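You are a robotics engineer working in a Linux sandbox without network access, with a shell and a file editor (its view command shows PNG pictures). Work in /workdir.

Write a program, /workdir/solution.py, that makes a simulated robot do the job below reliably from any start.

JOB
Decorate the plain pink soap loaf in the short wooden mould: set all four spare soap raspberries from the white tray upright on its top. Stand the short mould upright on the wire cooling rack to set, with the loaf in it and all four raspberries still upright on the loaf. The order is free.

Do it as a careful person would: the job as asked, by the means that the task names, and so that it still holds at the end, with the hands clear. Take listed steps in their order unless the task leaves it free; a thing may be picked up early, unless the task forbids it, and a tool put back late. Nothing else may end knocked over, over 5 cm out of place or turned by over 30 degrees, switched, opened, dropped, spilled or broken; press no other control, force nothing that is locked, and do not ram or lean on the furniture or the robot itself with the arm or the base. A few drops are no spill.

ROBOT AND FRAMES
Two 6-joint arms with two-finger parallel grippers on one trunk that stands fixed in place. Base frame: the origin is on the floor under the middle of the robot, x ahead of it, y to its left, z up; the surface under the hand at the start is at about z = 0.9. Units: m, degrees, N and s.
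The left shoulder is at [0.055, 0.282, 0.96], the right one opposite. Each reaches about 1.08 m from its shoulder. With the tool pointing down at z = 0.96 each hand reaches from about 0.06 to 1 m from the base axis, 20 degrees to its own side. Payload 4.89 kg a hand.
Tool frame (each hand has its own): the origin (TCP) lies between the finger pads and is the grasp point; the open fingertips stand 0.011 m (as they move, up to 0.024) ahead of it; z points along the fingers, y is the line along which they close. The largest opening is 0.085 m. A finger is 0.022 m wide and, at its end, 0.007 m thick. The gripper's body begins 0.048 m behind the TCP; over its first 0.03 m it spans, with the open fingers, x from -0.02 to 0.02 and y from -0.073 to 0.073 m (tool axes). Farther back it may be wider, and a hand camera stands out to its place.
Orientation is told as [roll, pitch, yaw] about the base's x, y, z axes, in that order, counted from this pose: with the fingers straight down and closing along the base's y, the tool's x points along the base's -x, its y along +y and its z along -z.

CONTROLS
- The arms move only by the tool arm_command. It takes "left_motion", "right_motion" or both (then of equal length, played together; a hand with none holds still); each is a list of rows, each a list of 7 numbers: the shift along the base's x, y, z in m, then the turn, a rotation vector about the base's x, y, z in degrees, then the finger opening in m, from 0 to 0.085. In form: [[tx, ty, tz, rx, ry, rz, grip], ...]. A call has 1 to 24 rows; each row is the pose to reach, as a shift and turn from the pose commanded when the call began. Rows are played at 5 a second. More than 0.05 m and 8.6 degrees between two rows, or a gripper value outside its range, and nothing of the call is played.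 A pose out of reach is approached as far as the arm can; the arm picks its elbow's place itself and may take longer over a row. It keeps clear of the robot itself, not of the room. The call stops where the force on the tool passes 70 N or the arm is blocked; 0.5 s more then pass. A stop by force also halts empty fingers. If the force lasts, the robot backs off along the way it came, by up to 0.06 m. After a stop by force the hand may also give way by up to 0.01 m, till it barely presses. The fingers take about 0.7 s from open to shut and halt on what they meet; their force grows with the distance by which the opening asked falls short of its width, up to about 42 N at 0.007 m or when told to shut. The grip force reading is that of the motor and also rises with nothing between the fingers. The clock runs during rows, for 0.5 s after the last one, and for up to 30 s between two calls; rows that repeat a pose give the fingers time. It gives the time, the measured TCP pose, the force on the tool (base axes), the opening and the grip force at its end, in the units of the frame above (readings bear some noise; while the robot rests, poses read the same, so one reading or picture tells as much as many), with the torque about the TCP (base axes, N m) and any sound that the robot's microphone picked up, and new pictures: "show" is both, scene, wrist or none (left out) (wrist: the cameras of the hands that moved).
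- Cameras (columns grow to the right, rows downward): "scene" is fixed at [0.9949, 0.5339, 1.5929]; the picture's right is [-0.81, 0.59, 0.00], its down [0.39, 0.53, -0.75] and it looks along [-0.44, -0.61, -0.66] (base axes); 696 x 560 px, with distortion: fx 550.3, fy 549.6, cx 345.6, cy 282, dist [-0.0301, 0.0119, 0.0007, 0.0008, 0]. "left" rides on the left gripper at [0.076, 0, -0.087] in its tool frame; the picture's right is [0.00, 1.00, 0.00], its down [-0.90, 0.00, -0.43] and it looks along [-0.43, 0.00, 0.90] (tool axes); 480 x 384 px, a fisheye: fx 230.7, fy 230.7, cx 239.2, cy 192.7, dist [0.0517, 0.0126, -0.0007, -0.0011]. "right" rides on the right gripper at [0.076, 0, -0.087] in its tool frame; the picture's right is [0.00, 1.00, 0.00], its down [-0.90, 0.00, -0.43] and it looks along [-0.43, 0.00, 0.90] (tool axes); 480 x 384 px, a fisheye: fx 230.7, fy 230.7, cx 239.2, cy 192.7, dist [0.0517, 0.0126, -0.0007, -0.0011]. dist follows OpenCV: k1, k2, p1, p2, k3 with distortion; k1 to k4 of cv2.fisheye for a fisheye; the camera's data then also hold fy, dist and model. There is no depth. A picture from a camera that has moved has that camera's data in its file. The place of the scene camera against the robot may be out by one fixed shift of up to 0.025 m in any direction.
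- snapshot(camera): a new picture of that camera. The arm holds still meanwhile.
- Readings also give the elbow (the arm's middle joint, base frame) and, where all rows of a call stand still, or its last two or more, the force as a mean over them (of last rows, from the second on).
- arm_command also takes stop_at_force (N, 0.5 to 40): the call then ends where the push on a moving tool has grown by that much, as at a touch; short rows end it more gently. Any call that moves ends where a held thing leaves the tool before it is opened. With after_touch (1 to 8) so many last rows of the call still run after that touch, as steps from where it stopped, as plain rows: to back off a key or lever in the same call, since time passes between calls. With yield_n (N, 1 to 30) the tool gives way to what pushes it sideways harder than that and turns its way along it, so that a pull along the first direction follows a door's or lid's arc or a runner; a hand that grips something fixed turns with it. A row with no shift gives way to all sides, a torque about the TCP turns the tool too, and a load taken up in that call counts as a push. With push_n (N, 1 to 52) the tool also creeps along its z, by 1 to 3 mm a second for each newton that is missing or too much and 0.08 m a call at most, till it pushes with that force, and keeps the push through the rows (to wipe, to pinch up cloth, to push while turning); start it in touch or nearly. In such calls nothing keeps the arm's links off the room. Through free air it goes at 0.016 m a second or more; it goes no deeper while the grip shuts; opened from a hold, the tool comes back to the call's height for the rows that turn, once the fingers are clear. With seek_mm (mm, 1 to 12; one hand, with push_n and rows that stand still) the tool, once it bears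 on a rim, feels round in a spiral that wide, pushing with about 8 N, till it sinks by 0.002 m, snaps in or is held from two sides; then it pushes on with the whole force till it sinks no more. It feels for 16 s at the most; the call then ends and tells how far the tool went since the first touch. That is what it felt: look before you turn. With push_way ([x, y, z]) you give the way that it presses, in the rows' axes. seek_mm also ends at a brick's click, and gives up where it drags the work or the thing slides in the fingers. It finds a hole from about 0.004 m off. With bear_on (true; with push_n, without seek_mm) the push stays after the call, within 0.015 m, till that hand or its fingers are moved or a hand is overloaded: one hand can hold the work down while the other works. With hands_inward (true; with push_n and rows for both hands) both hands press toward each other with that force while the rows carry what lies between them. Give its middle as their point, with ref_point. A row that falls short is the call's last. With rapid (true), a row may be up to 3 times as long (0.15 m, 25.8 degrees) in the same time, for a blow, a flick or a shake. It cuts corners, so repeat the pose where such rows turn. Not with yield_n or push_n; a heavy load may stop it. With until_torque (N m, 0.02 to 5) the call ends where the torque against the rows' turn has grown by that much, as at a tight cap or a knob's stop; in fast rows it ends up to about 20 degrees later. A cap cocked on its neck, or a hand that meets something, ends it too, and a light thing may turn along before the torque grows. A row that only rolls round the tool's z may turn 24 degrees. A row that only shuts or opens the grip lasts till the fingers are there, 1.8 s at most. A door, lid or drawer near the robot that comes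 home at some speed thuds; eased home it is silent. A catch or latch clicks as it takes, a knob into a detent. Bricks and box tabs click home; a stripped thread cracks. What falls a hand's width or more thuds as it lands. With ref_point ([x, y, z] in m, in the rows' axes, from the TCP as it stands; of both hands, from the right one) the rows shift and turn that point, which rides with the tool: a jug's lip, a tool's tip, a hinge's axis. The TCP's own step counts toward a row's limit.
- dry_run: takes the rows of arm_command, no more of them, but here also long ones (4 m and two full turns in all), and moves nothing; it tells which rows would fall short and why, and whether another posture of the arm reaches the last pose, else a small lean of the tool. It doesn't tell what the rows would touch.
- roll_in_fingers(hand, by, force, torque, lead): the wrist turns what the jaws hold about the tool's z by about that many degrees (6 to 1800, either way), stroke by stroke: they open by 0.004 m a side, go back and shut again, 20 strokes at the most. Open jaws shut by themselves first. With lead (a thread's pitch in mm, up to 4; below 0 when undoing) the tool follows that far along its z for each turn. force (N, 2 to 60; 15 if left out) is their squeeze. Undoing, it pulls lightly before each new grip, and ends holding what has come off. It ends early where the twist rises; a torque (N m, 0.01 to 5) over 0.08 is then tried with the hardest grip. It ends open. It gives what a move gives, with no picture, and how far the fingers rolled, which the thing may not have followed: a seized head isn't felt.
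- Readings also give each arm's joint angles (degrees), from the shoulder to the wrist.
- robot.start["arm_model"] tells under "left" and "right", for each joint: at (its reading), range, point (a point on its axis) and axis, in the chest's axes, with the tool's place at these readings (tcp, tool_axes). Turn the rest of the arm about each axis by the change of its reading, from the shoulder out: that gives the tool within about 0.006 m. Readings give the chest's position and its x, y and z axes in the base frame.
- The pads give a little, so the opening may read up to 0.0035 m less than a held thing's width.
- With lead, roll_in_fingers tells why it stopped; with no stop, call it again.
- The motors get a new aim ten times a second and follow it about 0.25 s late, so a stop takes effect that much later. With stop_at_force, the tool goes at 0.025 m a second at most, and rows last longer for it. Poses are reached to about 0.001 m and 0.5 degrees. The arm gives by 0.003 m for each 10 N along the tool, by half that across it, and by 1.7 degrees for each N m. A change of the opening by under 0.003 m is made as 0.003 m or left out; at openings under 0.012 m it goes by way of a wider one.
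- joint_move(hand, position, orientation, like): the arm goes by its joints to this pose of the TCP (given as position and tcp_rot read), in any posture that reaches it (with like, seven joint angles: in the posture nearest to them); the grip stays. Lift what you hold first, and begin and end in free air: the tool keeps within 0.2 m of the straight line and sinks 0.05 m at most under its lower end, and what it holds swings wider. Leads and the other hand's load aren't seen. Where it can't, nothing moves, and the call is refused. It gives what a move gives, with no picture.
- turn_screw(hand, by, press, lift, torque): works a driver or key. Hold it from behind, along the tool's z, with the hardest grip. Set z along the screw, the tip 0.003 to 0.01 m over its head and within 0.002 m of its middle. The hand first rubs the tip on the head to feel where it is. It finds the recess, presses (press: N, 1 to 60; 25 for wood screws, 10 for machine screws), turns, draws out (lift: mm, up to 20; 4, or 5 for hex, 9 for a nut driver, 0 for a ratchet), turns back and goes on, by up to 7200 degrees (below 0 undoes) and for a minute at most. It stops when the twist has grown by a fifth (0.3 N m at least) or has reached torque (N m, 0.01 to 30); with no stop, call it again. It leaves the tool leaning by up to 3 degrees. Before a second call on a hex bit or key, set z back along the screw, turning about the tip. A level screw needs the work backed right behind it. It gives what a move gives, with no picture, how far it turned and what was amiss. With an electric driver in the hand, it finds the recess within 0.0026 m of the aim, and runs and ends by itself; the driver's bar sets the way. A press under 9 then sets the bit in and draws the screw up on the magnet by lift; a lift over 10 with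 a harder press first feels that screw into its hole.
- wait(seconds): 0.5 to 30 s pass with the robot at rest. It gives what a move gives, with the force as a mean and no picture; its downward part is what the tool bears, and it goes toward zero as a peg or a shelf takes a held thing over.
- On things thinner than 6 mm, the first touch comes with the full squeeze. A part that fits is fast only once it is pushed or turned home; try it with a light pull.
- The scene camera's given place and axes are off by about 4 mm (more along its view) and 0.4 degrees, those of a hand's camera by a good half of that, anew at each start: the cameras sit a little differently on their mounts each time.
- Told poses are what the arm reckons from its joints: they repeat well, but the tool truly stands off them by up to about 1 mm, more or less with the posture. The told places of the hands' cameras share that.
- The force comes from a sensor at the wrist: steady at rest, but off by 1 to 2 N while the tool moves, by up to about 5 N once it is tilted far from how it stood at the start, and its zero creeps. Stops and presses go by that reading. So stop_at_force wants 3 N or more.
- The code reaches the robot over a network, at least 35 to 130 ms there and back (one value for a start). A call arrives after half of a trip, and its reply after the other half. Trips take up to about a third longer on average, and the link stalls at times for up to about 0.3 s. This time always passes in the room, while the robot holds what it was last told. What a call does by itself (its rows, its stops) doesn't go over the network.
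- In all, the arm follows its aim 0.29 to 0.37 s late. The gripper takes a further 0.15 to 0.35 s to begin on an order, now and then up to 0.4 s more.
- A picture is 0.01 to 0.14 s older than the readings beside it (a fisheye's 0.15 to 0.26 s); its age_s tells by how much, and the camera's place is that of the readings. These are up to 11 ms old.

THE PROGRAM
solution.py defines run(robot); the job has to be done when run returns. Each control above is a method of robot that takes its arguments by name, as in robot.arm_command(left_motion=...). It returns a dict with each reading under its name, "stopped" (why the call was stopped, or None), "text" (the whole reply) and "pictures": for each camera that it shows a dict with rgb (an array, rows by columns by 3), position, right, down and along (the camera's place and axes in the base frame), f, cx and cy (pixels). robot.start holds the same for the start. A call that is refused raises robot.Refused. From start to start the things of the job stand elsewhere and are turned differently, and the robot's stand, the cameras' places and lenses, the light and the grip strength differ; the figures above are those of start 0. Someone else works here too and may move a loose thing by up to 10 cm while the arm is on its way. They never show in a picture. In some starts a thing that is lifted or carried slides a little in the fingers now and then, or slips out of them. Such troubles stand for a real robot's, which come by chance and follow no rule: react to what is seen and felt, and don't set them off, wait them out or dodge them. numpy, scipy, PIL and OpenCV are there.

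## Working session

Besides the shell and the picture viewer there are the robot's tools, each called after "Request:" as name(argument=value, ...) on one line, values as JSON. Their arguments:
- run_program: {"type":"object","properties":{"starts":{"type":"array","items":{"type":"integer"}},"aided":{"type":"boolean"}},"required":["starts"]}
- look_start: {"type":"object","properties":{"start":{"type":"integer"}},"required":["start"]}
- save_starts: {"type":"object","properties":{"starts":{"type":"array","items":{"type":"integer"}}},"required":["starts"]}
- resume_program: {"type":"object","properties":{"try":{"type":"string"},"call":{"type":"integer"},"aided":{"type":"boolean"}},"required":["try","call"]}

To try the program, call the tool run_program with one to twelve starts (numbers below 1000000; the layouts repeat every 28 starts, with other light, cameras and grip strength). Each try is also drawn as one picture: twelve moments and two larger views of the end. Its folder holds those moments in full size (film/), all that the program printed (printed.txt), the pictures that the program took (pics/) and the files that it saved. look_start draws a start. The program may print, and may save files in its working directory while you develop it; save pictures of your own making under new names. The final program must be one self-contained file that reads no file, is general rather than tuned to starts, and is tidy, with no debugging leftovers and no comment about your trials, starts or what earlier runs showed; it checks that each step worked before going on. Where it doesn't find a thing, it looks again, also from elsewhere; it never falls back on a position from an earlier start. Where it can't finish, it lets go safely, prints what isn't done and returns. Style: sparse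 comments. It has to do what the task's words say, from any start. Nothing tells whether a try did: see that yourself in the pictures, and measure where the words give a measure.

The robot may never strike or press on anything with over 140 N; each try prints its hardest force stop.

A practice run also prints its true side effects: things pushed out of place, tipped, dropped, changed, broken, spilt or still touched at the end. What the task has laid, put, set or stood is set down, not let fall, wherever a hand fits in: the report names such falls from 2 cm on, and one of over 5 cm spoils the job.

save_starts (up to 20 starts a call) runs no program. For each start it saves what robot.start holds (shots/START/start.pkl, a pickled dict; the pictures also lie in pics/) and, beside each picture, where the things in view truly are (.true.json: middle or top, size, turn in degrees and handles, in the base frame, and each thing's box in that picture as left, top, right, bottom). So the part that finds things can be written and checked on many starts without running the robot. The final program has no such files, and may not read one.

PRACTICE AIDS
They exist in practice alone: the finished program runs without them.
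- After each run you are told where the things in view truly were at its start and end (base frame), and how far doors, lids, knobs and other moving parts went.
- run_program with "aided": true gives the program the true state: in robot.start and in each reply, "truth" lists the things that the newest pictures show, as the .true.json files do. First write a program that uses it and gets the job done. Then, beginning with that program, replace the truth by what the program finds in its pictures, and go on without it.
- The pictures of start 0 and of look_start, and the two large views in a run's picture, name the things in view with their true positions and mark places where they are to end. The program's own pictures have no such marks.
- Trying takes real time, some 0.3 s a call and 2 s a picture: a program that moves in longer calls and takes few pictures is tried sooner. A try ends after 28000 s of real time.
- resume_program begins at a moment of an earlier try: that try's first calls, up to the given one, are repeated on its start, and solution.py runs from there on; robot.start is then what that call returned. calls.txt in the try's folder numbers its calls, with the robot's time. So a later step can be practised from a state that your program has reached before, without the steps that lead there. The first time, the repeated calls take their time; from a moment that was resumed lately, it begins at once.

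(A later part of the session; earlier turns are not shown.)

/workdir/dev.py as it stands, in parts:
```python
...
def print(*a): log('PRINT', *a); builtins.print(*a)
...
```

View /workdir/pics/m.png

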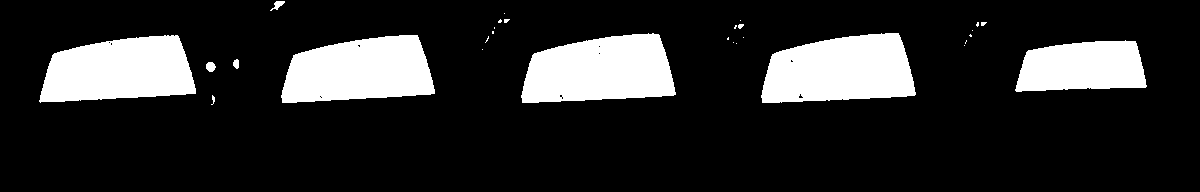

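Request:
run_program(starts=[5600,5621,5620,5622,5624,5627,5607,5615,5616,5601,5603,5626])

```text
start 5600: the program ran to its end; ended at 399 s after 205 calls; force stops 0; side effects: none; picture: runs/029_start5600/film.png
truly, at the start (base frame, m): spare soap raspberry middle [0.617, 0.139, 0.91], turned 44.0 degrees; top of the plain soap loaf top [0.905, 0.18, 0.956], turned 4.0 degrees; spare soap raspberry middle [0.673, 0.178, 0.91], turned -120.0 degrees; spare soap raspberry middle [0.733, 0.17, 0.91], turned 156.0 degrees; spare soap raspberry middle [0.699, 0.091, 0.91], turned -77.0 degrees; short soap mould middle [0.905, 0.18, 0.931], turned 4.0 degrees; drying rack top [0.353, -0.288, 0.918], turned -97.0 degrees; embed tray middle [0.685, 0.14, 0.905], turned -90.0 degrees; cooling rack middle [0.353, -0.288, 0.909], turned -97.0 degrees; soap raspberry middle [0.718, -0.287, 0.984], turned -51.0 degrees; lifting ribbon middle [0.69, -0.226, 0.924], its own corners [[0.717, -0.271, 0.979], [0.75, -0.244, 0.979], [0.626, -0.171, 0.9], [0.608, -0.21, 0.9]], 74% lying open; soap raspberry middle [0.759, -0.249, 0.984], turned -51.0 degrees; soap raspberry middle [0.749, -0.297, 0.985], turned -51.0 degrees; soap raspberry middle [0.769, -0.276, 0.983], turned -51.0 degrees; leaf nozzle middle [0.669, -0.333, 0.91], turned 67.0 degrees; soap raspberry middle [0.756, -0.334, 0.984], turned -51.0 degrees
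truly, at the end (base frame, m): spare soap raspberry middle [0.342, -0.217, 0.983], turned 51.0 degrees; top of the plain soap loaf top [0.359, -0.212, 0.974], turned 15.0 degrees; spare soap raspberry middle [0.414, -0.198, 0.983], turned 171.0 degrees; spare soap raspberry middle [0.302, -0.227, 0.983], turned 156.0 degrees; spare soap raspberry middle [0.38, -0.207, 0.983], turned -98.0 degrees; short soap mould middle [0.359, -0.212, 0.949], turned 15.0 degrees; drying rack top [0.353, -0.288, 0.918], turned -97.0 degrees; embed tray middle [0.685, 0.14, 0.905], turned -90.0 degrees
truly, parts that move: alcohol spray trigger turns from 0 (shut) to 20 (open) degrees: -0 at the start, -0 to -0 on the way, -0 at the end; top left unit drawer slides from 0 (shut) to 475 (open) mm: 0 at the start, 0 to 0 on the way, 0 at the end
Trouble: a move stopped: stopped in row 8 (left hand): the held thing left the tool; the commanded pose is now the measured one
Done: the mould stands on the rack with four raspberries upright on the loaf.

start 5621: the program ran to its end; ended at 375 s after 183 calls; force stops 0; side effects: none; picture: runs/029_start5621/film.png
truly, at the start (base frame, m): spare soap raspberry middle [0.705, 0.097, 0.91], turned -160.0 degrees; top of the plain soap loaf top [0.902, 0.13, 0.956], turned 4.0 degrees; spare soap raspberry middle [0.615, 0.047, 0.91], turned 8.0 degrees; spare soap raspberry middle [0.664, 0.053, 0.91], turned -97.0 degrees; spare soap raspberry middle [0.744, 0.075, 0.91], turned 100.0 degrees; short soap mould middle [0.902, 0.13, 0.931], turned 4.0 degrees; drying rack top [0.362, -0.271, 0.918], turned -77.0 degrees; cooling rack middle [0.362, -0.271, 0.909], turned -77.0 degrees; embed tray middle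 [0.682, 0.09, 0.905], turned -90.0 degrees; soap raspberry middle [0.718, -0.337, 0.984], turned -51.0 degrees; lifting ribbon middle [0.69, -0.276, 0.924], its own corners [[0.717, -0.32, 0.979], [0.75, -0.293, 0.979], [0.626, -0.221, 0.9], [0.608, -0.259, 0.9]], 74% lying open; top left unit drawer middle [0.467, 0.05, 0.779], slid to 0.0 (shut 0.0, open 0.475); soap raspberry middle [0.759, -0.299, 0.984], turned -51.0 degrees; soap raspberry middle [0.749, -0.347, 0.985], turned -51.0 degrees; soap raspberry middle [0.769, -0.326, 0.983], turned -51.0 degrees; leaf nozzle middle [0.669, -0.383, 0.91], turned 67.0 degrees
truly, at the end (base frame, m): spare soap raspberry middle [0.312, -0.308, 0.983], turned -163.0 degrees; top of the plain soap loaf top [0.362, -0.285, 0.974], turned 27.0 degrees; spare soap raspberry middle [0.379, -0.276, 0.983], turned 141.0 degrees; spare soap raspberry middle [0.346, -0.294, 0.983], turned -144.0 degrees; spare soap raspberry middle [0.413, -0.259, 0.983], turned 128.0 degrees; short soap mould middle [0.362, -0.285, 0.949], turned 27.0 degrees; drying rack top [0.362, -0.271, 0.918], turned -77.0 degrees; plain soap loaf middle [0.362, -0.285, 0.951], turned 27.0 degrees; embed tray middle [0.682, 0.09, 0.905], turned -90.0 degrees; soap raspberry middle [0.718, -0.337, 0.984], turned -51.0 degrees
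truly, parts that move: top left unit drawer slides from 0 (shut) to 475 (open) mm: 0 at the start, 0 to 0 on the way, 0 at the end; alcohol spray trigger turns from 0 (shut) to 20 (open) degrees: -0 at the start, -0 to -0 on the way, -0 at the end; second left unit drawer slides from 0 (shut) to 475 (open) mm: 0 at the start, 0 to 0 on the way, 0 at the end
Done: the mould stands on the rack with four raspberries upright on the loaf.

start 5620: the program ran to its end; ended at 322 s after 174 calls; force stops 0; side effects: none; picture: runs/029_start5620/film.png
truly, at the start (base frame, m): spare soap raspberry middle [0.739, 0.084, 0.91], turned 56.0 degrees; top of the plain soap loaf top [0.9, 0.161, 0.956], turned 4.0 degrees; spare soap raspberry middle [0.63, 0.159, 0.91], turned -61.0 degrees; spare soap raspberry middle [0.656, 0.105, 0.91], turned 3.0 degrees; spare soap raspberry middle [0.731, 0.158, 0.91], turned 110.0 degrees; short soap mould middle [0.9, 0.161, 0.931], turned 4.0 degrees; drying rack top [0.45, -0.119, 0.918], turned -90.0 degrees; cooling rack middle [0.45, -0.119, 0.909], turned -90.0 degrees; embed tray middle [0.68, 0.121, 0.905], turned -90.0 degrees; top left unit drawer middle [0.517, 0.05, 0.779], slid to 0.0 (shut 0.0, open 0.475); lifting ribbon middle [0.74, -0.276, 0.924], its own corners [[0.767, -0.321, 0.979], [0.8, -0.294, 0.979], [0.676, -0.221, 0.9], [0.658, -0.26, 0.9]], 74% lying open; soap raspberry middle [0.768, -0.337, 0.984], turned -51.0 degrees
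truly, at the end (base frame, m): spare soap raspberry middle [0.469, -0.123, 0.983], turned 67.0 degrees; top of the plain soap loaf top [0.451, -0.122, 0.974], turned 0.0 degrees; spare soap raspberry middle [0.508, -0.122, 0.983], turned -137.0 degrees; spare soap raspberry middle [0.393, -0.121, 0.983], turned 23.0 degrees; spare soap raspberry middle [0.431, -0.122, 0.983], turned -158.0 degrees; short soap mould middle [0.45, -0.122, 0.949], turned 0.0 degrees; embed tray middle [0.68, 0.121, 0.905], turned -90.0 degrees
truly, parts that move: top left unit drawer slides from 0 (shut) to 475 (open) mm: 0 at the start, 0 to 0 on the way, 0 at the end; alcohol spray trigger turns from 0 (shut) to 20 (open) degrees: -0 at the start, -0 to -0 on the way, -0 at the end
Trouble: the raspberry has moved
Done: the mould stands on the rack with four raspberries upright on the loaf.

start 5622: the program ran to its end; ended at 313 s after 171 calls; force stops 0; side effects: none; picture: runs/029_start5622/film.png
truly, at the start (base frame, m): spare soap raspberry middle [0.678, 0.121, 0.91], turned 71.0 degrees; top of the plain soap loaf top [0.85, 0.136, 0.956], turned 4.0 degrees; spare soap raspberry middle [0.685, 0.058, 0.91], turned -20.0 degrees; spare soap raspberry middle [0.574, 0.084, 0.91], turned -173.0 degrees; spare soap raspberry middle [0.614, 0.065, 0.91], turned 91.0 degrees; short soap mould middle [0.85, 0.136, 0.931], turned 4.0 degrees; drying rack top [0.4, -0.144, 0.918], turned -90.0 degrees; embed tray middle [0.63, 0.096, 0.905], turned -90.0 degrees; cooling rack middle [0.4, -0.144, 0.909], turned -90.0 degrees; plain soap loaf middle [0.85, 0.136, 0.933], turned 4.0 degrees
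truly, at the end (base frame, m): spare soap raspberry middle [0.357, -0.146, 0.983], turned 35.0 degrees; top of the plain soap loaf top [0.414, -0.146, 0.974], turned 0.0 degrees; spare soap raspberry middle [0.434, -0.147, 0.983], turned -127.0 degrees; spare soap raspberry middle [0.472, -0.147, 0.983], turned 171.0 degrees; spare soap raspberry middle [0.395, -0.147, 0.983], turned 91.0 degrees; short soap mould middle [0.414, -0.146, 0.949], turned 0.0 degrees; embed tray middle [0.63, 0.096, 0.905], turned -90.0 degrees; soap raspberry middle [0.718, -0.387, 0.984], turned -51.0 degrees
truly, parts that move: alcohol spray trigger turns from 0 (shut) to 20 (open) degrees: -0 at the start, -0 to -0 on the way, -0 at the end; top left unit drawer slides from 0 (shut) to 475 (open) mm: 0 at the start, 0 to 0 on the way, 0 at the end
Trouble: the raspberry has moved
Done: the mould stands on the rack with four raspberries upright on the loaf.

start 5624: the program ran to its end; ended at 613 s after 322 calls; force stops 0; side effects: none; picture: runs/029_start5624/film.png
truly, at the start (base frame, m): spare soap raspberry middle [0.7, 0.067, 0.91], turned -80.0 degrees; top of the plain soap loaf top [0.85, 0.145, 0.956], turned 4.0 degrees; spare soap raspberry middle [0.632, 0.129, 0.91], turned -29.0 degrees; spare soap raspberry middle [0.672, 0.112, 0.91], turned 58.0 degrees; spare soap raspberry middle [0.614, 0.066, 0.91], turned 52.0 degrees; short soap mould middle [0.85, 0.145, 0.931], turned 4.0 degrees; drying rack top [0.42, -0.213, 0.918], turned -95.0 degrees; cooling rack middle [0.42, -0.213, 0.909], turned -95.0 degrees; lifting ribbon middle [0.69, -0.326, 0.924], its own corners [[0.717, -0.371, 0.979], [0.75, -0.344, 0.979],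 [0.626, -0.271, 0.9], [0.608, -0.31, 0.9]], 74% lying open; soap raspberry middle [0.718, -0.387, 0.984], turned -51.0 degrees; soap raspberry middle [0.759, -0.349, 0.984], turned -51.0 degrees; embed tray middle [0.63, 0.105, 0.905], turned -90.0 degrees; soap raspberry middle [0.749, -0.397, 0.985], turned -51.0 degrees; soap raspberry middle [0.769, -0.376, 0.983], turned -51.0 degrees; soap raspberry middle [0.756, -0.434, 0.984], turned -51.0 degrees; soap raspberry middle [0.776, -0.415, 0.983], turned -51.0 degrees
truly, at the end (base frame, m): spare soap raspberry middle [0.401, -0.215, 0.983], turned -70.0 degrees; top of the plain soap loaf top [0.421, -0.215, 0.974], turned 0.0 degrees; spare soap raspberry middle [0.439, -0.215, 0.983], turned 67.0 degrees; spare soap raspberry middle [0.365, -0.214, 0.983], turned 21.0 degrees; spare soap raspberry middle [0.476, -0.216, 0.983], turned -37.0 degrees; short soap mould middle [0.421, -0.215, 0.949], turned 0.0 degrees; embed tray middle [0.631, 0.105, 0.905], turned -90.0 degrees; soap raspberry middle [0.718, -0.387, 0.984], turned -51.0 degrees; plain soap loaf middle [0.421, -0.215, 0.951], turned 0.0 degrees
truly, parts that move: alcohol spray trigger turns from 0 (shut) to 20 (open) degrees: -0 at the start, -0 to -0 on the way, -0 at the end; top left unit drawer slides from 0 (shut) to 475 (open) mm: 0 at the start, 0 to 0 on the way, 0 at the end
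Trouble: a move stopped: stopped in row 5 (left hand): the held thing left the tool; the commanded pose is now the measured one
Trouble: a move stopped: stopped in row 6 (left hand): the held thing left the tool; the commanded pose is now the measured one
Done: the mould stands on the rack with four raspberries upright on the loaf.

start 5627: the program ran to its end; ended at 317 s after 163 calls; force stops 0; side effects: none; picture: runs/029_start5627/film.png
truly, at the start (base frame, m): spare soap raspberry middle [0.626, 0.106, 0.91], turned 76.0 degrees; top of the plain soap loaf top [0.85, 0.19, 0.956], turned 4.0 degrees; spare soap raspberry middle [0.664, 0.151, 0.91], turned -9.0 degrees; spare soap raspberry middle [0.685, 0.114, 0.91], turned 25.0 degrees; spare soap raspberry middle [0.671, 0.199, 0.91], turned 130.0 degrees; short soap mould middle [0.85, 0.19, 0.931], turned 4.0 degrees; drying rack top [0.382, -0.121, 0.918], turned 0.0 degrees; cooling rack middle [0.382, -0.121, 0.909], turned 0.0 degrees; embed tray middle [0.63, 0.15, 0.905], turned -90.0 degrees; lifting ribbon middle [0.69, -0.276, 0.924], its own corners [[0.717, -0.32, 0.979], [0.75, -0.293, 0.979], [0.626, -0.221, 0.9], [0.608, -0.259, 0.9]], 74% lying open; soap raspberry middle [0.718, -0.337, 0.984], turned -51.0 degrees; soap raspberry middle [0.759, -0.299, 0.984], turned -51.0 degrees; soap raspberry middle [0.749, -0.347, 0.985], turned -51.0 degrees; soap raspberry middle [0.769, -0.326, 0.983], turned -51.0 degrees; plain soap loaf middle [0.85, 0.19, 0.933], turned 4.0 degrees; leaf nozzle middle [0.669, -0.383, 0.91], turned 67.0 degrees
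truly, at the end (base frame, m): spare soap raspberry middle [0.477, -0.117, 0.983], turned 1.0 degrees; top of the plain soap loaf top [0.419, -0.117, 0.974], turned 0.0 degrees; spare soap raspberry middle [0.363, -0.116, 0.983], turned -38.0 degrees; spare soap raspberry middle [0.4, -0.117, 0.983], turned 22.0 degrees; spare soap raspberry middle [0.44, -0.117, 0.983], turned -141.0 degrees; short soap mould middle [0.419, -0.117, 0.949], turned 0.0 degrees; drying rack top [0.382, -0.121, 0.918], turned 0.0 degrees; embed tray middle [0.63, 0.15, 0.905], turned -90.0 degrees; soap raspberry middle [0.718, -0.337, 0.984], turned -51.0 degrees
truly, parts that move: alcohol spray trigger turns from 0 (shut) to 20 (open) degrees: -0 at the start, -0 to -0 on the way, -0 at the end; top left unit drawer slides from 0 (shut) to 475 (open) mm: 0 at the start, 0 to 0 on the way, 0 at the end
Done: the mould stands on the rack with four raspberries upright on the loaf.

start 5607: the program ran to its end; ended at 384 s after 210 calls; force stops 0; side effects: none; picture: runs/029_start5607/film.png
truly, at the start (base frame, m): spare soap raspberry middle [0.648, 0.124, 0.91], turned 131.0 degrees; top of the plain soap loaf top [0.799, 0.13, 0.956], turned 4.0 degrees; spare soap raspberry middle [0.529, 0.046, 0.91], turned -136.0 degrees; spare soap raspberry middle [0.521, 0.112, 0.91], turned 113.0 degrees; spare soap raspberry middle [0.582, 0.042, 0.91], turned 99.0 degrees; short soap mould middle [0.799, 0.13, 0.931], turned 4.0 degrees; drying rack top [0.375, -0.255, 0.918], turned 91.0 degrees; cooling rack middle [0.375, -0.255, 0.909], turned 91.0 degrees; embed tray middle [0.579, 0.09, 0.905], turned -90.0 degrees; lifting ribbon middle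 [0.69, -0.276, 0.924], its own corners [[0.717, -0.32, 0.979], [0.75, -0.293, 0.979], [0.626, -0.221, 0.9], [0.608, -0.259, 0.9]], 74% lying open; soap raspberry middle [0.718, -0.337, 0.984], turned -51.0 degrees; soap raspberry middle [0.759, -0.299, 0.984], turned -51.0 degrees; soap raspberry middle [0.749, -0.347, 0.985], turned -51.0 degrees; soap raspberry middle [0.769, -0.326, 0.983], turned -51.0 degrees; leaf nozzle middle [0.669, -0.383, 0.91], turned 67.0 degrees; plain soap loaf middle [0.799, 0.13, 0.933], turned 4.0 degrees
truly, at the end (base frame, m): spare soap raspberry middle [0.36, -0.227, 0.983], turned 115.0 degrees; top of the plain soap loaf top [0.379, -0.227, 0.974], turned 1.0 degrees; spare soap raspberry middle [0.437, -0.225, 0.983], turned 136.0 degrees; spare soap raspberry middle [0.322, -0.228, 0.983], turned 86.0 degrees; spare soap raspberry middle [0.398, -0.226, 0.983], turned 49.0 degrees; short soap mould middle [0.379, -0.227, 0.949], turned 1.0 degrees; drying rack top [0.375, -0.255, 0.918], turned 91.0 degrees; embed tray middle [0.579, 0.09, 0.905], turned -90.0 degrees; plain soap loaf middle [0.379, -0.227, 0.951], turned 1.0 degrees; soap raspberry middle [0.718, -0.337, 0.984], turned -51.0 degrees
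truly, parts that move: alcohol spray trigger turns from 0 (shut) to 20 (open) degrees: -0 at the start, -0 to -0 on the way, -0 at the end; top left unit drawer slides from 0 (shut) to 475 (open) mm: 0 at the start, 0 to 0 on the way, 0 at the end
Trouble: the raspberry has moved
Trouble: a move stopped: stopped in row 12 (left hand): the held thing left the tool; the commanded pose is now the measured one
Done: the mould stands on the rack with four raspberries upright on the loaf.

start 5615: the program ran to its end; ended at 318 s after 170 calls; force stops 0; side effects: none; picture: runs/029_start5615/film.png
truly, at the start (base frame, m): spare soap raspberry middle [0.513, 0.116, 0.91], turned 88.0 degrees; top of the plain soap loaf top [0.792, 0.13, 0.956], turned 4.0 degrees; spare soap raspberry middle [0.53, 0.064, 0.91], turned -50.0 degrees; spare soap raspberry middle [0.585, 0.137, 0.91], turned -99.0 degrees; spare soap raspberry middle [0.616, 0.07, 0.91], turned 104.0 degrees; short soap mould middle [0.792, 0.13, 0.931], turned 4.0 degrees; drying rack top [0.359, -0.231, 0.918], turned -92.0 degrees; embed tray middle [0.572, 0.09, 0.905], turned -90.0 degrees; cooling rack middle [0.359, -0.231, 0.909], turned -92.0 degrees; plain soap loaf middle [0.792, 0.13, 0.933], turned 4.0 degrees; lifting ribbon middle [0.69, -0.276, 0.924], its own corners [[0.717, -0.321, 0.979], [0.75, -0.294, 0.979], [0.626, -0.221, 0.9], [0.608, -0.26, 0.9]], 74% lying open; soap raspberry middle [0.718, -0.337, 0.984], turned -51.0 degrees; soap raspberry middle [0.759, -0.299, 0.984], turned -51.0 degrees; soap raspberry middle [0.749, -0.347, 0.985], turned -51.0 degrees; soap raspberry middle [0.769, -0.326, 0.983], turned -51.0 degrees
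truly, at the end (base frame, m): spare soap raspberry middle [0.342, -0.184, 0.983], turned 93.0 degrees; top of the plain soap loaf top [0.361, -0.182, 0.974], turned 5.0 degrees; spare soap raspberry middle [0.417, -0.177, 0.983], turned -63.0 degrees; spare soap raspberry middle [0.378, -0.18, 0.983], turned 161.0 degrees; spare soap raspberry middle [0.304, -0.187, 0.983], turned 71.0 degrees; short soap mould middle [0.361, -0.182, 0.949], turned 5.0 degrees; drying rack top [0.359, -0.231, 0.918], turned -92.0 degrees; embed tray middle [0.572, 0.09, 0.905], turned -90.0 degrees; soap raspberry middle [0.718, -0.337, 0.984], turned -51.0 degrees
truly, parts that move: alcohol spray trigger turns from 0 (shut) to 20 (open) degrees: -0 at the start, -0 to -0 on the way, -0 at the end; top left unit drawer slides from 0 (shut) to 475 (open) mm: 0 at the start, 0 to 0 on the way, 0 at the end; second left unit drawer slides from 0 (shut) to 475 (open) mm: 0 at the start, 0 to 0 on the way, 0 at the end
Trouble: the raspberry has moved
Done: the mould stands on the rack with four raspberries upright on the loaf.

start 5616: the program ran to its end; ended at 315 s after 162 calls; force stops 0; side effects: none; picture: runs/029_start5616/film.png
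truly, at the start (base frame, m): spare soap raspberry middle [0.581, 0.065, 0.91], turned 104.0 degrees; top of the plain soap loaf top [0.85, 0.143, 0.956], turned 4.0 degrees; spare soap raspberry middle [0.695, 0.089, 0.91], turned -2.0 degrees; spare soap raspberry middle [0.646, 0.132, 0.91], turned 61.0 degrees; spare soap raspberry middle [0.627, 0.065, 0.91], turned -135.0 degrees; short soap mould middle [0.85, 0.143, 0.931], turned 4.0 degrees; drying rack top [0.357, -0.204, 0.918], turned -101.0 degrees; cooling rack middle [0.357, -0.204, 0.909], turned -101.0 degrees; embed tray middle [0.63, 0.103, 0.905], turned -90.0 degrees; lifting ribbon middle [0.69, -0.326, 0.924], its own corners [[0.717, -0.37, 0.979], [0.75, -0.343, 0.979], [0.626, -0.271, 0.9], [0.608, -0.309, 0.9]], 74% lying open; soap raspberry middle [0.718, -0.387, 0.984], turned -51.0 degrees; soap raspberry middle [0.759, -0.349, 0.984], turned -51.0 degrees; soap raspberry middle [0.749, -0.397, 0.985], turned -51.0 degrees; soap raspberry middle [0.769, -0.376, 0.983], turned -51.0 degrees
truly, at the end (base frame, m): spare soap raspberry middle [0.424, -0.154, 0.983], turned 26.0 degrees; top of the plain soap loaf top [0.368, -0.16, 0.974], turned 5.0 degrees; spare soap raspberry middle [0.386, -0.158, 0.983], turned 3.0 degrees; spare soap raspberry middle [0.308, -0.163, 0.983], turned 27.0 degrees; spare soap raspberry middle [0.348, -0.16, 0.983], turned 162.0 degrees; short soap mould middle [0.368, -0.16, 0.949], turned 5.0 degrees; drying rack top [0.357, -0.204, 0.918], turned -101.0 degrees; embed tray middle [0.63, 0.103, 0.905], turned -90.0 degrees; soap raspberry middle [0.718, -0.387, 0.984], turned -51.0 degrees
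truly, parts that move: alcohol spray trigger turns from 0 (shut) to 20 (open) degrees: -0 at the start, -0 to -0 on the way, -0 at the end; top left unit drawer slides from 0 (shut) to 475 (open) mm: 0 at the start, 0 to 0 on the way, 0 at the end; second left unit drawer slides from 0 (shut) to 475 (open) mm: 0 at the start, 0 to 0 on the way, 0 at the end
Done: the mould stands on the rack with four raspberries upright on the loaf.

start 5601: the program ran to its end; ended at 328 s after 171 calls; force stops 0; side effects: none; picture: runs/029_start5601/film.png
truly, at the start (base frame, m): spare soap raspberry middle [0.576, 0.156, 0.91], turned -59.0 degrees; top of the plain soap loaf top [0.85, 0.182, 0.956], turned 4.0 degrees; spare soap raspberry middle [0.636, 0.1, 0.91], turned 24.0 degrees; spare soap raspberry middle [0.677, 0.182, 0.91], turned -66.0 degrees; spare soap raspberry middle [0.683, 0.094, 0.91], turned -104.0 degrees; short soap mould middle [0.85, 0.182, 0.931], turned 4.0 degrees; drying rack top [0.439, -0.075, 0.918], turned 178.0 degrees; cooling rack middle [0.439, -0.075, 0.909], turned 178.0 degrees; embed tray middle [0.63, 0.142, 0.905], turned -90.0 degrees; lifting ribbon middle [0.69, -0.276, 0.924], its own corners [[0.717, -0.32, 0.979], [0.75, -0.293, 0.979], [0.626, -0.221, 0.9], [0.608, -0.259, 0.9]], 74% lying open; soap raspberry middle [0.718, -0.337, 0.984], turned -51.0 degrees; soap raspberry middle [0.759, -0.299, 0.984], turned -51.0 degrees; soap raspberry middle [0.749, -0.347, 0.985], turned -51.0 degrees; soap raspberry middle [0.769, -0.326, 0.983], turned -51.0 degrees; leaf nozzle middle [0.669, -0.383, 0.91], turned 67.0 degrees
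truly, at the end (base frame, m): spare soap raspberry middle [0.377, -0.072, 0.983], turned -69.0 degrees; top of the plain soap loaf top [0.431, -0.075, 0.974], turned 0.0 degrees; spare soap raspberry middle [0.489, -0.076, 0.983], turned -67.0 degrees; spare soap raspberry middle [0.413, -0.075, 0.983], turned -97.0 degrees; spare soap raspberry middle [0.453, -0.075, 0.983], turned 158.0 degrees; short soap mould middle [0.431, -0.075, 0.949], turned 0.0 degrees; embed tray middle [0.63, 0.142, 0.905], turned -90.0 degrees; soap raspberry middle [0.718, -0.337, 0.984], turned -51.0 degrees
truly, parts that move: alcohol spray trigger turns from 0 (shut) to 20 (open) degrees: -0 at the start, -0 to -0 on the way, -0 at the end
Trouble: the raspberry has moved
Done: the mould stands on the rack with four raspberries upright on the loaf.

start 5603: the program ran to its end; ended at 367 s after 193 calls; force stops 0; side effects: none; picture: runs/029_start5603/film.png
truly, at the start (base frame, m): spare soap raspberry middle [0.731, 0.132, 0.91], turned -123.0 degrees; top of the plain soap loaf top [0.891, 0.13, 0.956], turned 4.0 degrees; spare soap raspberry middle [0.606, 0.087, 0.91], turned 180.0 degrees; spare soap raspberry middle [0.686, 0.071, 0.91], turned -41.0 degrees; spare soap raspberry middle [0.724, 0.091, 0.91], turned 21.0 degrees; short soap mould middle [0.891, 0.13, 0.931], turned 4.0 degrees; drying rack top [0.421, -0.101, 0.918], turned 92.0 degrees; cooling rack middle [0.421, -0.101, 0.909], turned 92.0 degrees; lifting ribbon middle [0.69, -0.276, 0.924], its own corners [[0.717, -0.32, 0.979], [0.75, -0.293, 0.979], [0.626, -0.221, 0.9], [0.608, -0.259, 0.9]], 74% lying open; soap raspberry middle [0.718, -0.337, 0.984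], turned -51.0 degrees; embed tray middle [0.671, 0.09, 0.905], turned -90.0 degrees; soap raspberry middle [0.759, -0.299, 0.984], turned -51.0 degrees; soap raspberry middle [0.749, -0.347, 0.985], turned -51.0 degrees; soap raspberry middle [0.769, -0.326, 0.983], turned -51.0 degrees; leaf nozzle middle [0.669, -0.383, 0.91], turned 67.0 degrees; soap raspberry middle [0.756, -0.383, 0.984], turned -51.0 degrees
truly, at the end (base frame, m): spare soap raspberry middle [0.438, -0.099, 0.983], turned -21.0 degrees; top of the plain soap loaf top [0.42, -0.1, 0.974], turned 1.0 degrees; spare soap raspberry middle [0.402, -0.099, 0.983], turned -179.0 degrees; spare soap raspberry middle [0.478, -0.099, 0.983], turned -97.0 degrees; spare soap raspberry middle [0.363, -0.101, 0.983], turned -8.0 degrees; short soap mould middle [0.42, -0.1, 0.949], turned 1.0 degrees; embed tray middle [0.671, 0.09, 0.905], turned -90.0 degrees; soap raspberry middle [0.718, -0.337, 0.984], turned -51.0 degrees
truly, parts that move: alcohol spray trigger turns from 0 (shut) to 20 (open) degrees: -0 at the start, -0 to -0 on the way, -0 at the end; top left unit drawer slides from 0 (shut) to 475 (open) mm: 0 at the start, 0 to 0 on the way, 0 at the end
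Trouble: the raspberry has moved
Done: the mould stands on the rack with four raspberries upright on the loaf.

start 5626: the program ran to its end; ended at 313 s after 172 calls; force stops 0; side effects: none; picture: runs/029_start5626/film.png
truly, at the start (base frame, m): spare soap raspberry middle [0.613, 0.137, 0.91], turned -20.0 degrees; top of the plain soap loaf top [0.9, 0.171, 0.956], turned 4.0 degrees; spare soap raspberry middle [0.635, 0.093, 0.91], turned 54.0 degrees; spare soap raspberry middle [0.737, 0.18, 0.91], turned -123.0 degrees; spare soap raspberry middle [0.717, 0.108, 0.91], turned -177.0 degrees; short soap mould middle [0.9, 0.171, 0.931], turned 4.0 degrees; drying rack top [0.45, -0.109, 0.918], turned -90.0 degrees; cooling rack middle [0.45, -0.109, 0.909], turned -90.0 degrees; embed tray middle [0.68, 0.131, 0.905], turned -90.0 degrees; lifting ribbon middle [0.74, -0.276, 0.924], its own corners [[0.767, -0.32, 0.979], [0.8, -0.293, 0.979], [0.676, -0.221, 0.9], [0.658, -0.259, 0.9]], 74% lying open; soap raspberry middle [0.768, -0.337, 0.984], turned -51.0 degrees; plain soap loaf middle [0.9, 0.171, 0.933], turned 4.0 degrees; soap raspberry middle [0.809, -0.299, 0.984], turned -51.0 degrees
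truly, at the end (base frame, m): spare soap raspberry middle [0.427, -0.109, 0.983], turned -20.0 degrees; top of the plain soap loaf top [0.445, -0.11, 0.974], turned 0.0 degrees; spare soap raspberry middle [0.503, -0.11, 0.983], turned -22.0 degrees; spare soap raspberry middle [0.465, -0.11, 0.983], turned 156.0 degrees; spare soap raspberry middle [0.388, -0.109, 0.983], turned 173.0 degrees; short soap mould middle [0.445, -0.11, 0.949], turned 0.0 degrees; embed tray middle [0.681, 0.134, 0.905], turned -88.0 degrees
truly, parts that move: alcohol spray trigger turns from 0 (shut) to 20 (open) degrees: -0 at the start, -0 to -0 on the way, -0 at the end; top left unit drawer slides from 0 (shut) to 475 (open) mm: 0 at the start, 0 to 0 on the way, 0 at the end
Trouble: the raspberry has moved
Done: the mould stands on the rack with four raspberries upright on the loaf.
```

```bash
cd /workdir && ls runs/028_start1012/pics | tail -6; ls runs/028_start1012/pics | wc -l; ls runs/028_start1012/film; python - <<'EOF'
import glob, cv2, numpy as np
tiles=[]
for d in sorted(glob.glob('runs/028_*'))+sorted(glob.glob('runs/029_*')):
    f=sorted(glob.glob(d+'/pics/*_left.png'))[-1]
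    im=cv2.imread(f)
    t=cv2.resize(im[40:270,90:390],None,fx=1.0,fy=1.0,interpolation=cv2.INTER_CUBIC)
    cv2.putText(t,d[-4:]+' '+f.split('/')[-1][:3],(4,18),0,0.6,(0,255,255),2); tiles.append(t)
cv2.imwrite('pics/m.png',np.vstack([np.hstack(tiles[i:i+6]) for i in range(0,24,6)]))
EOF
```

```text
194_left.json
194_left.png
198_left.json
198_left.png
201_left.json
201_left.png
72
00_0s.png
01_17s.png
02_46s.png
03_65s.png
04_84s.png
05_103s.png
06_133s.png
07_160s.png
08_190s.png
09_228s.png
10_289s.png
11_323s.png
```

View /workdir/pics/m.png

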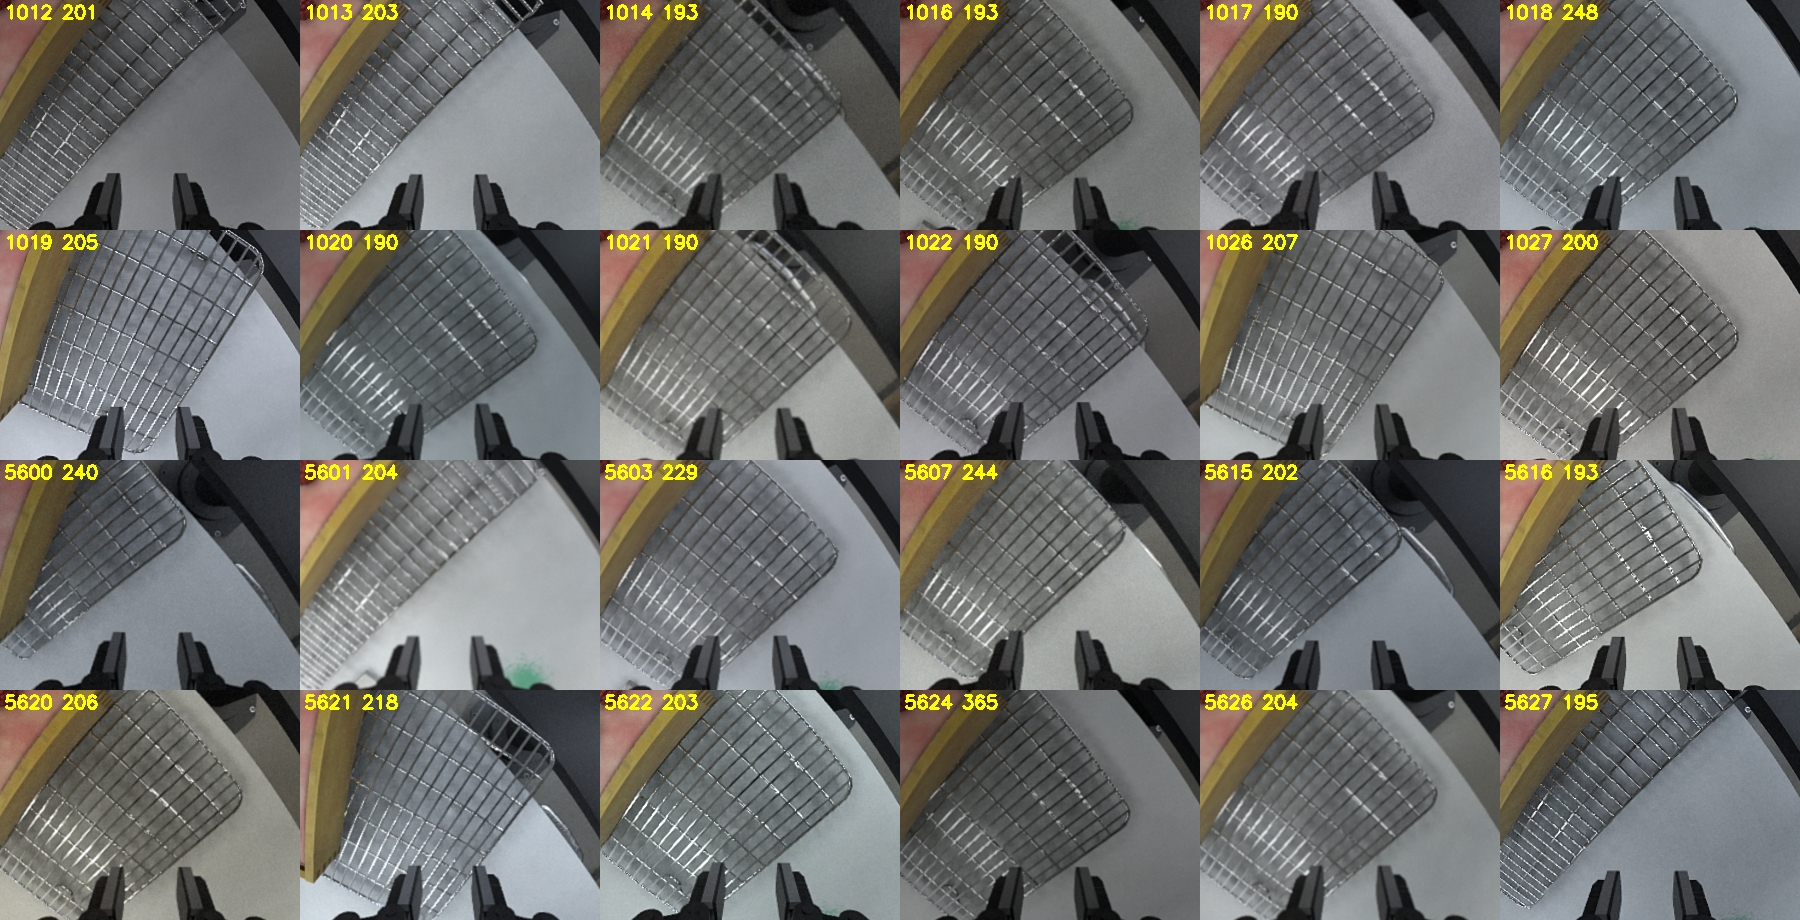

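```bash
cd /workdir && python - <<'EOF'
import glob, cv2, numpy as np
tiles=[]
for d in sorted(glob.glob('runs/028_*'))+sorted(glob.glob('runs/029_*')):
    f=sorted(glob.glob(d+'/pics/*_left.png'))[-2]
    im=cv2.imread(f)
    t=cv2.resize(im[0:230,0:230],None,fx=1.25,fy=1.25,interpolation=cv2.INTER_CUBIC)
    cv2.putText(t,d[-4:],(225,280),0,0.6,(0,255,255),2); tiles.append(t)
cv2.imwrite('pics/m.png',np.vstack([np.hstack(tiles[i:i+6]) for i in range(0,24,6)]))
EOF
```

```text
(no output)
```

View /workdir/pics/m.png

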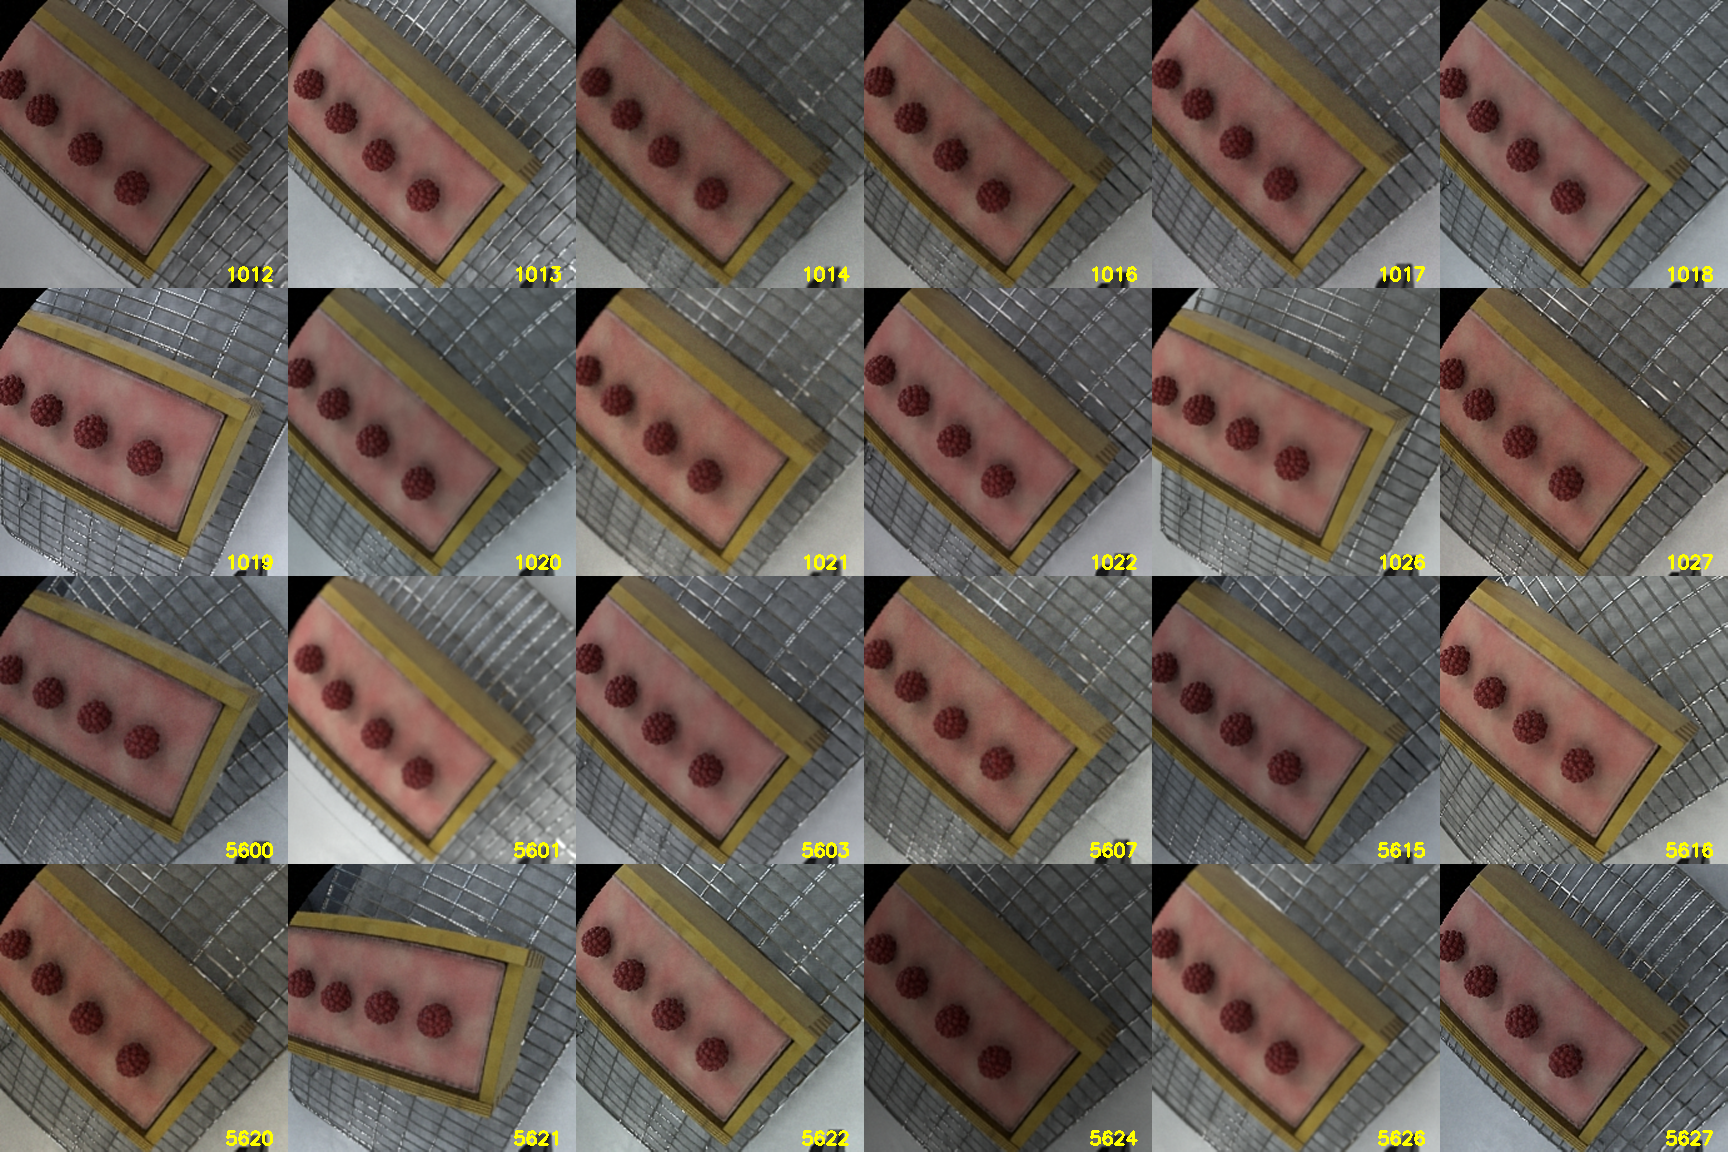

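View /workdir/runs/029_start5624/film.png

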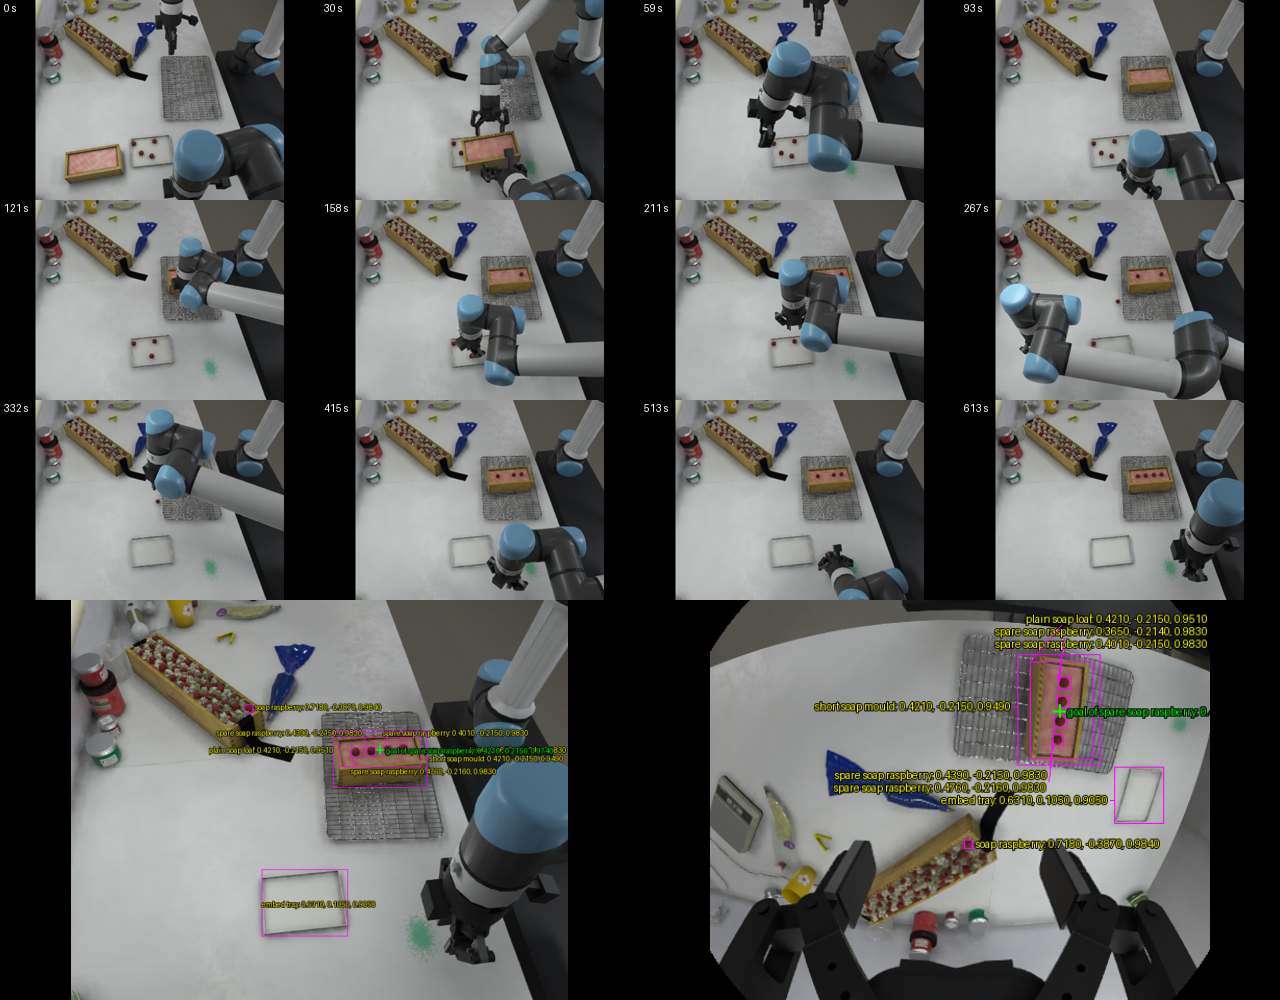

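```bash
cd /workdir && cmp solution.py runs/029_start5624/solution.py && cmp solution.py runs/028_start1012/solution.py && cmp solution.py bak/final_v2.py && echo same; grep -n "#\|print(" solution.py; grep -nE "open\(|pickle|json|truth|imwrite" solution.py; python - <<'EOF'
import ast
src=open('/workdir/solution.py').read(); t=ast.parse(src)
import re
names=[n.name for n in ast.walk(t) if isinstance(n,(ast.FunctionDef,ast.ClassDef))]+[x.id for n in t.body if isinstance(n,ast.Assign) for tg in n.targets for x in ast.walk(tg) if isinstance(x,ast.Name)]
print('unused:',[n for n in set(names) if len(re.findall(r'\b'+n+r'\b',src))<2])
EOF
cat runs/028_*/printed.txt runs/029_*/printed.txt | cut -c1-40 | sort | uniq -c; grep -l "left the tool\|slipped" runs/028_*/printed.txt runs/029_*/printed.txt
```

```text
same
48:        self.seen = 0.0  # the share of its outline that was in sight
312:        for scale in np.arange(0.93, 1.075, 0.01):  # the camera's height is not known exactly
557:        self.sightings = []  # upright raspberries seen from several sides
558:        self.lost = []  # places where a raspberry was left or dropped
559:        self.failed = []  # grasps that did not work
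561:    # Finding things
692:    # The mould: too wide for one gripper, so it is carried between both hands
798:    # The raspberries
1035:            print("Trouble:", trouble)
1045:        print("Done: the mould stands on the rack with four raspberries upright on the loaf.")
1047:        print(f"Not done: the mould is {'' if job.mould_on_rack() else 'not '}on the rack, "
unused: ['run']
     24 Done: the mould stands on the rack with 
      4 Trouble: a move stopped: stopped in row 
      9 Trouble: the raspberry has moved
runs/029_start5600/printed.txt
runs/029_start5607/printed.txt
runs/029_start5624/printed.txt
```

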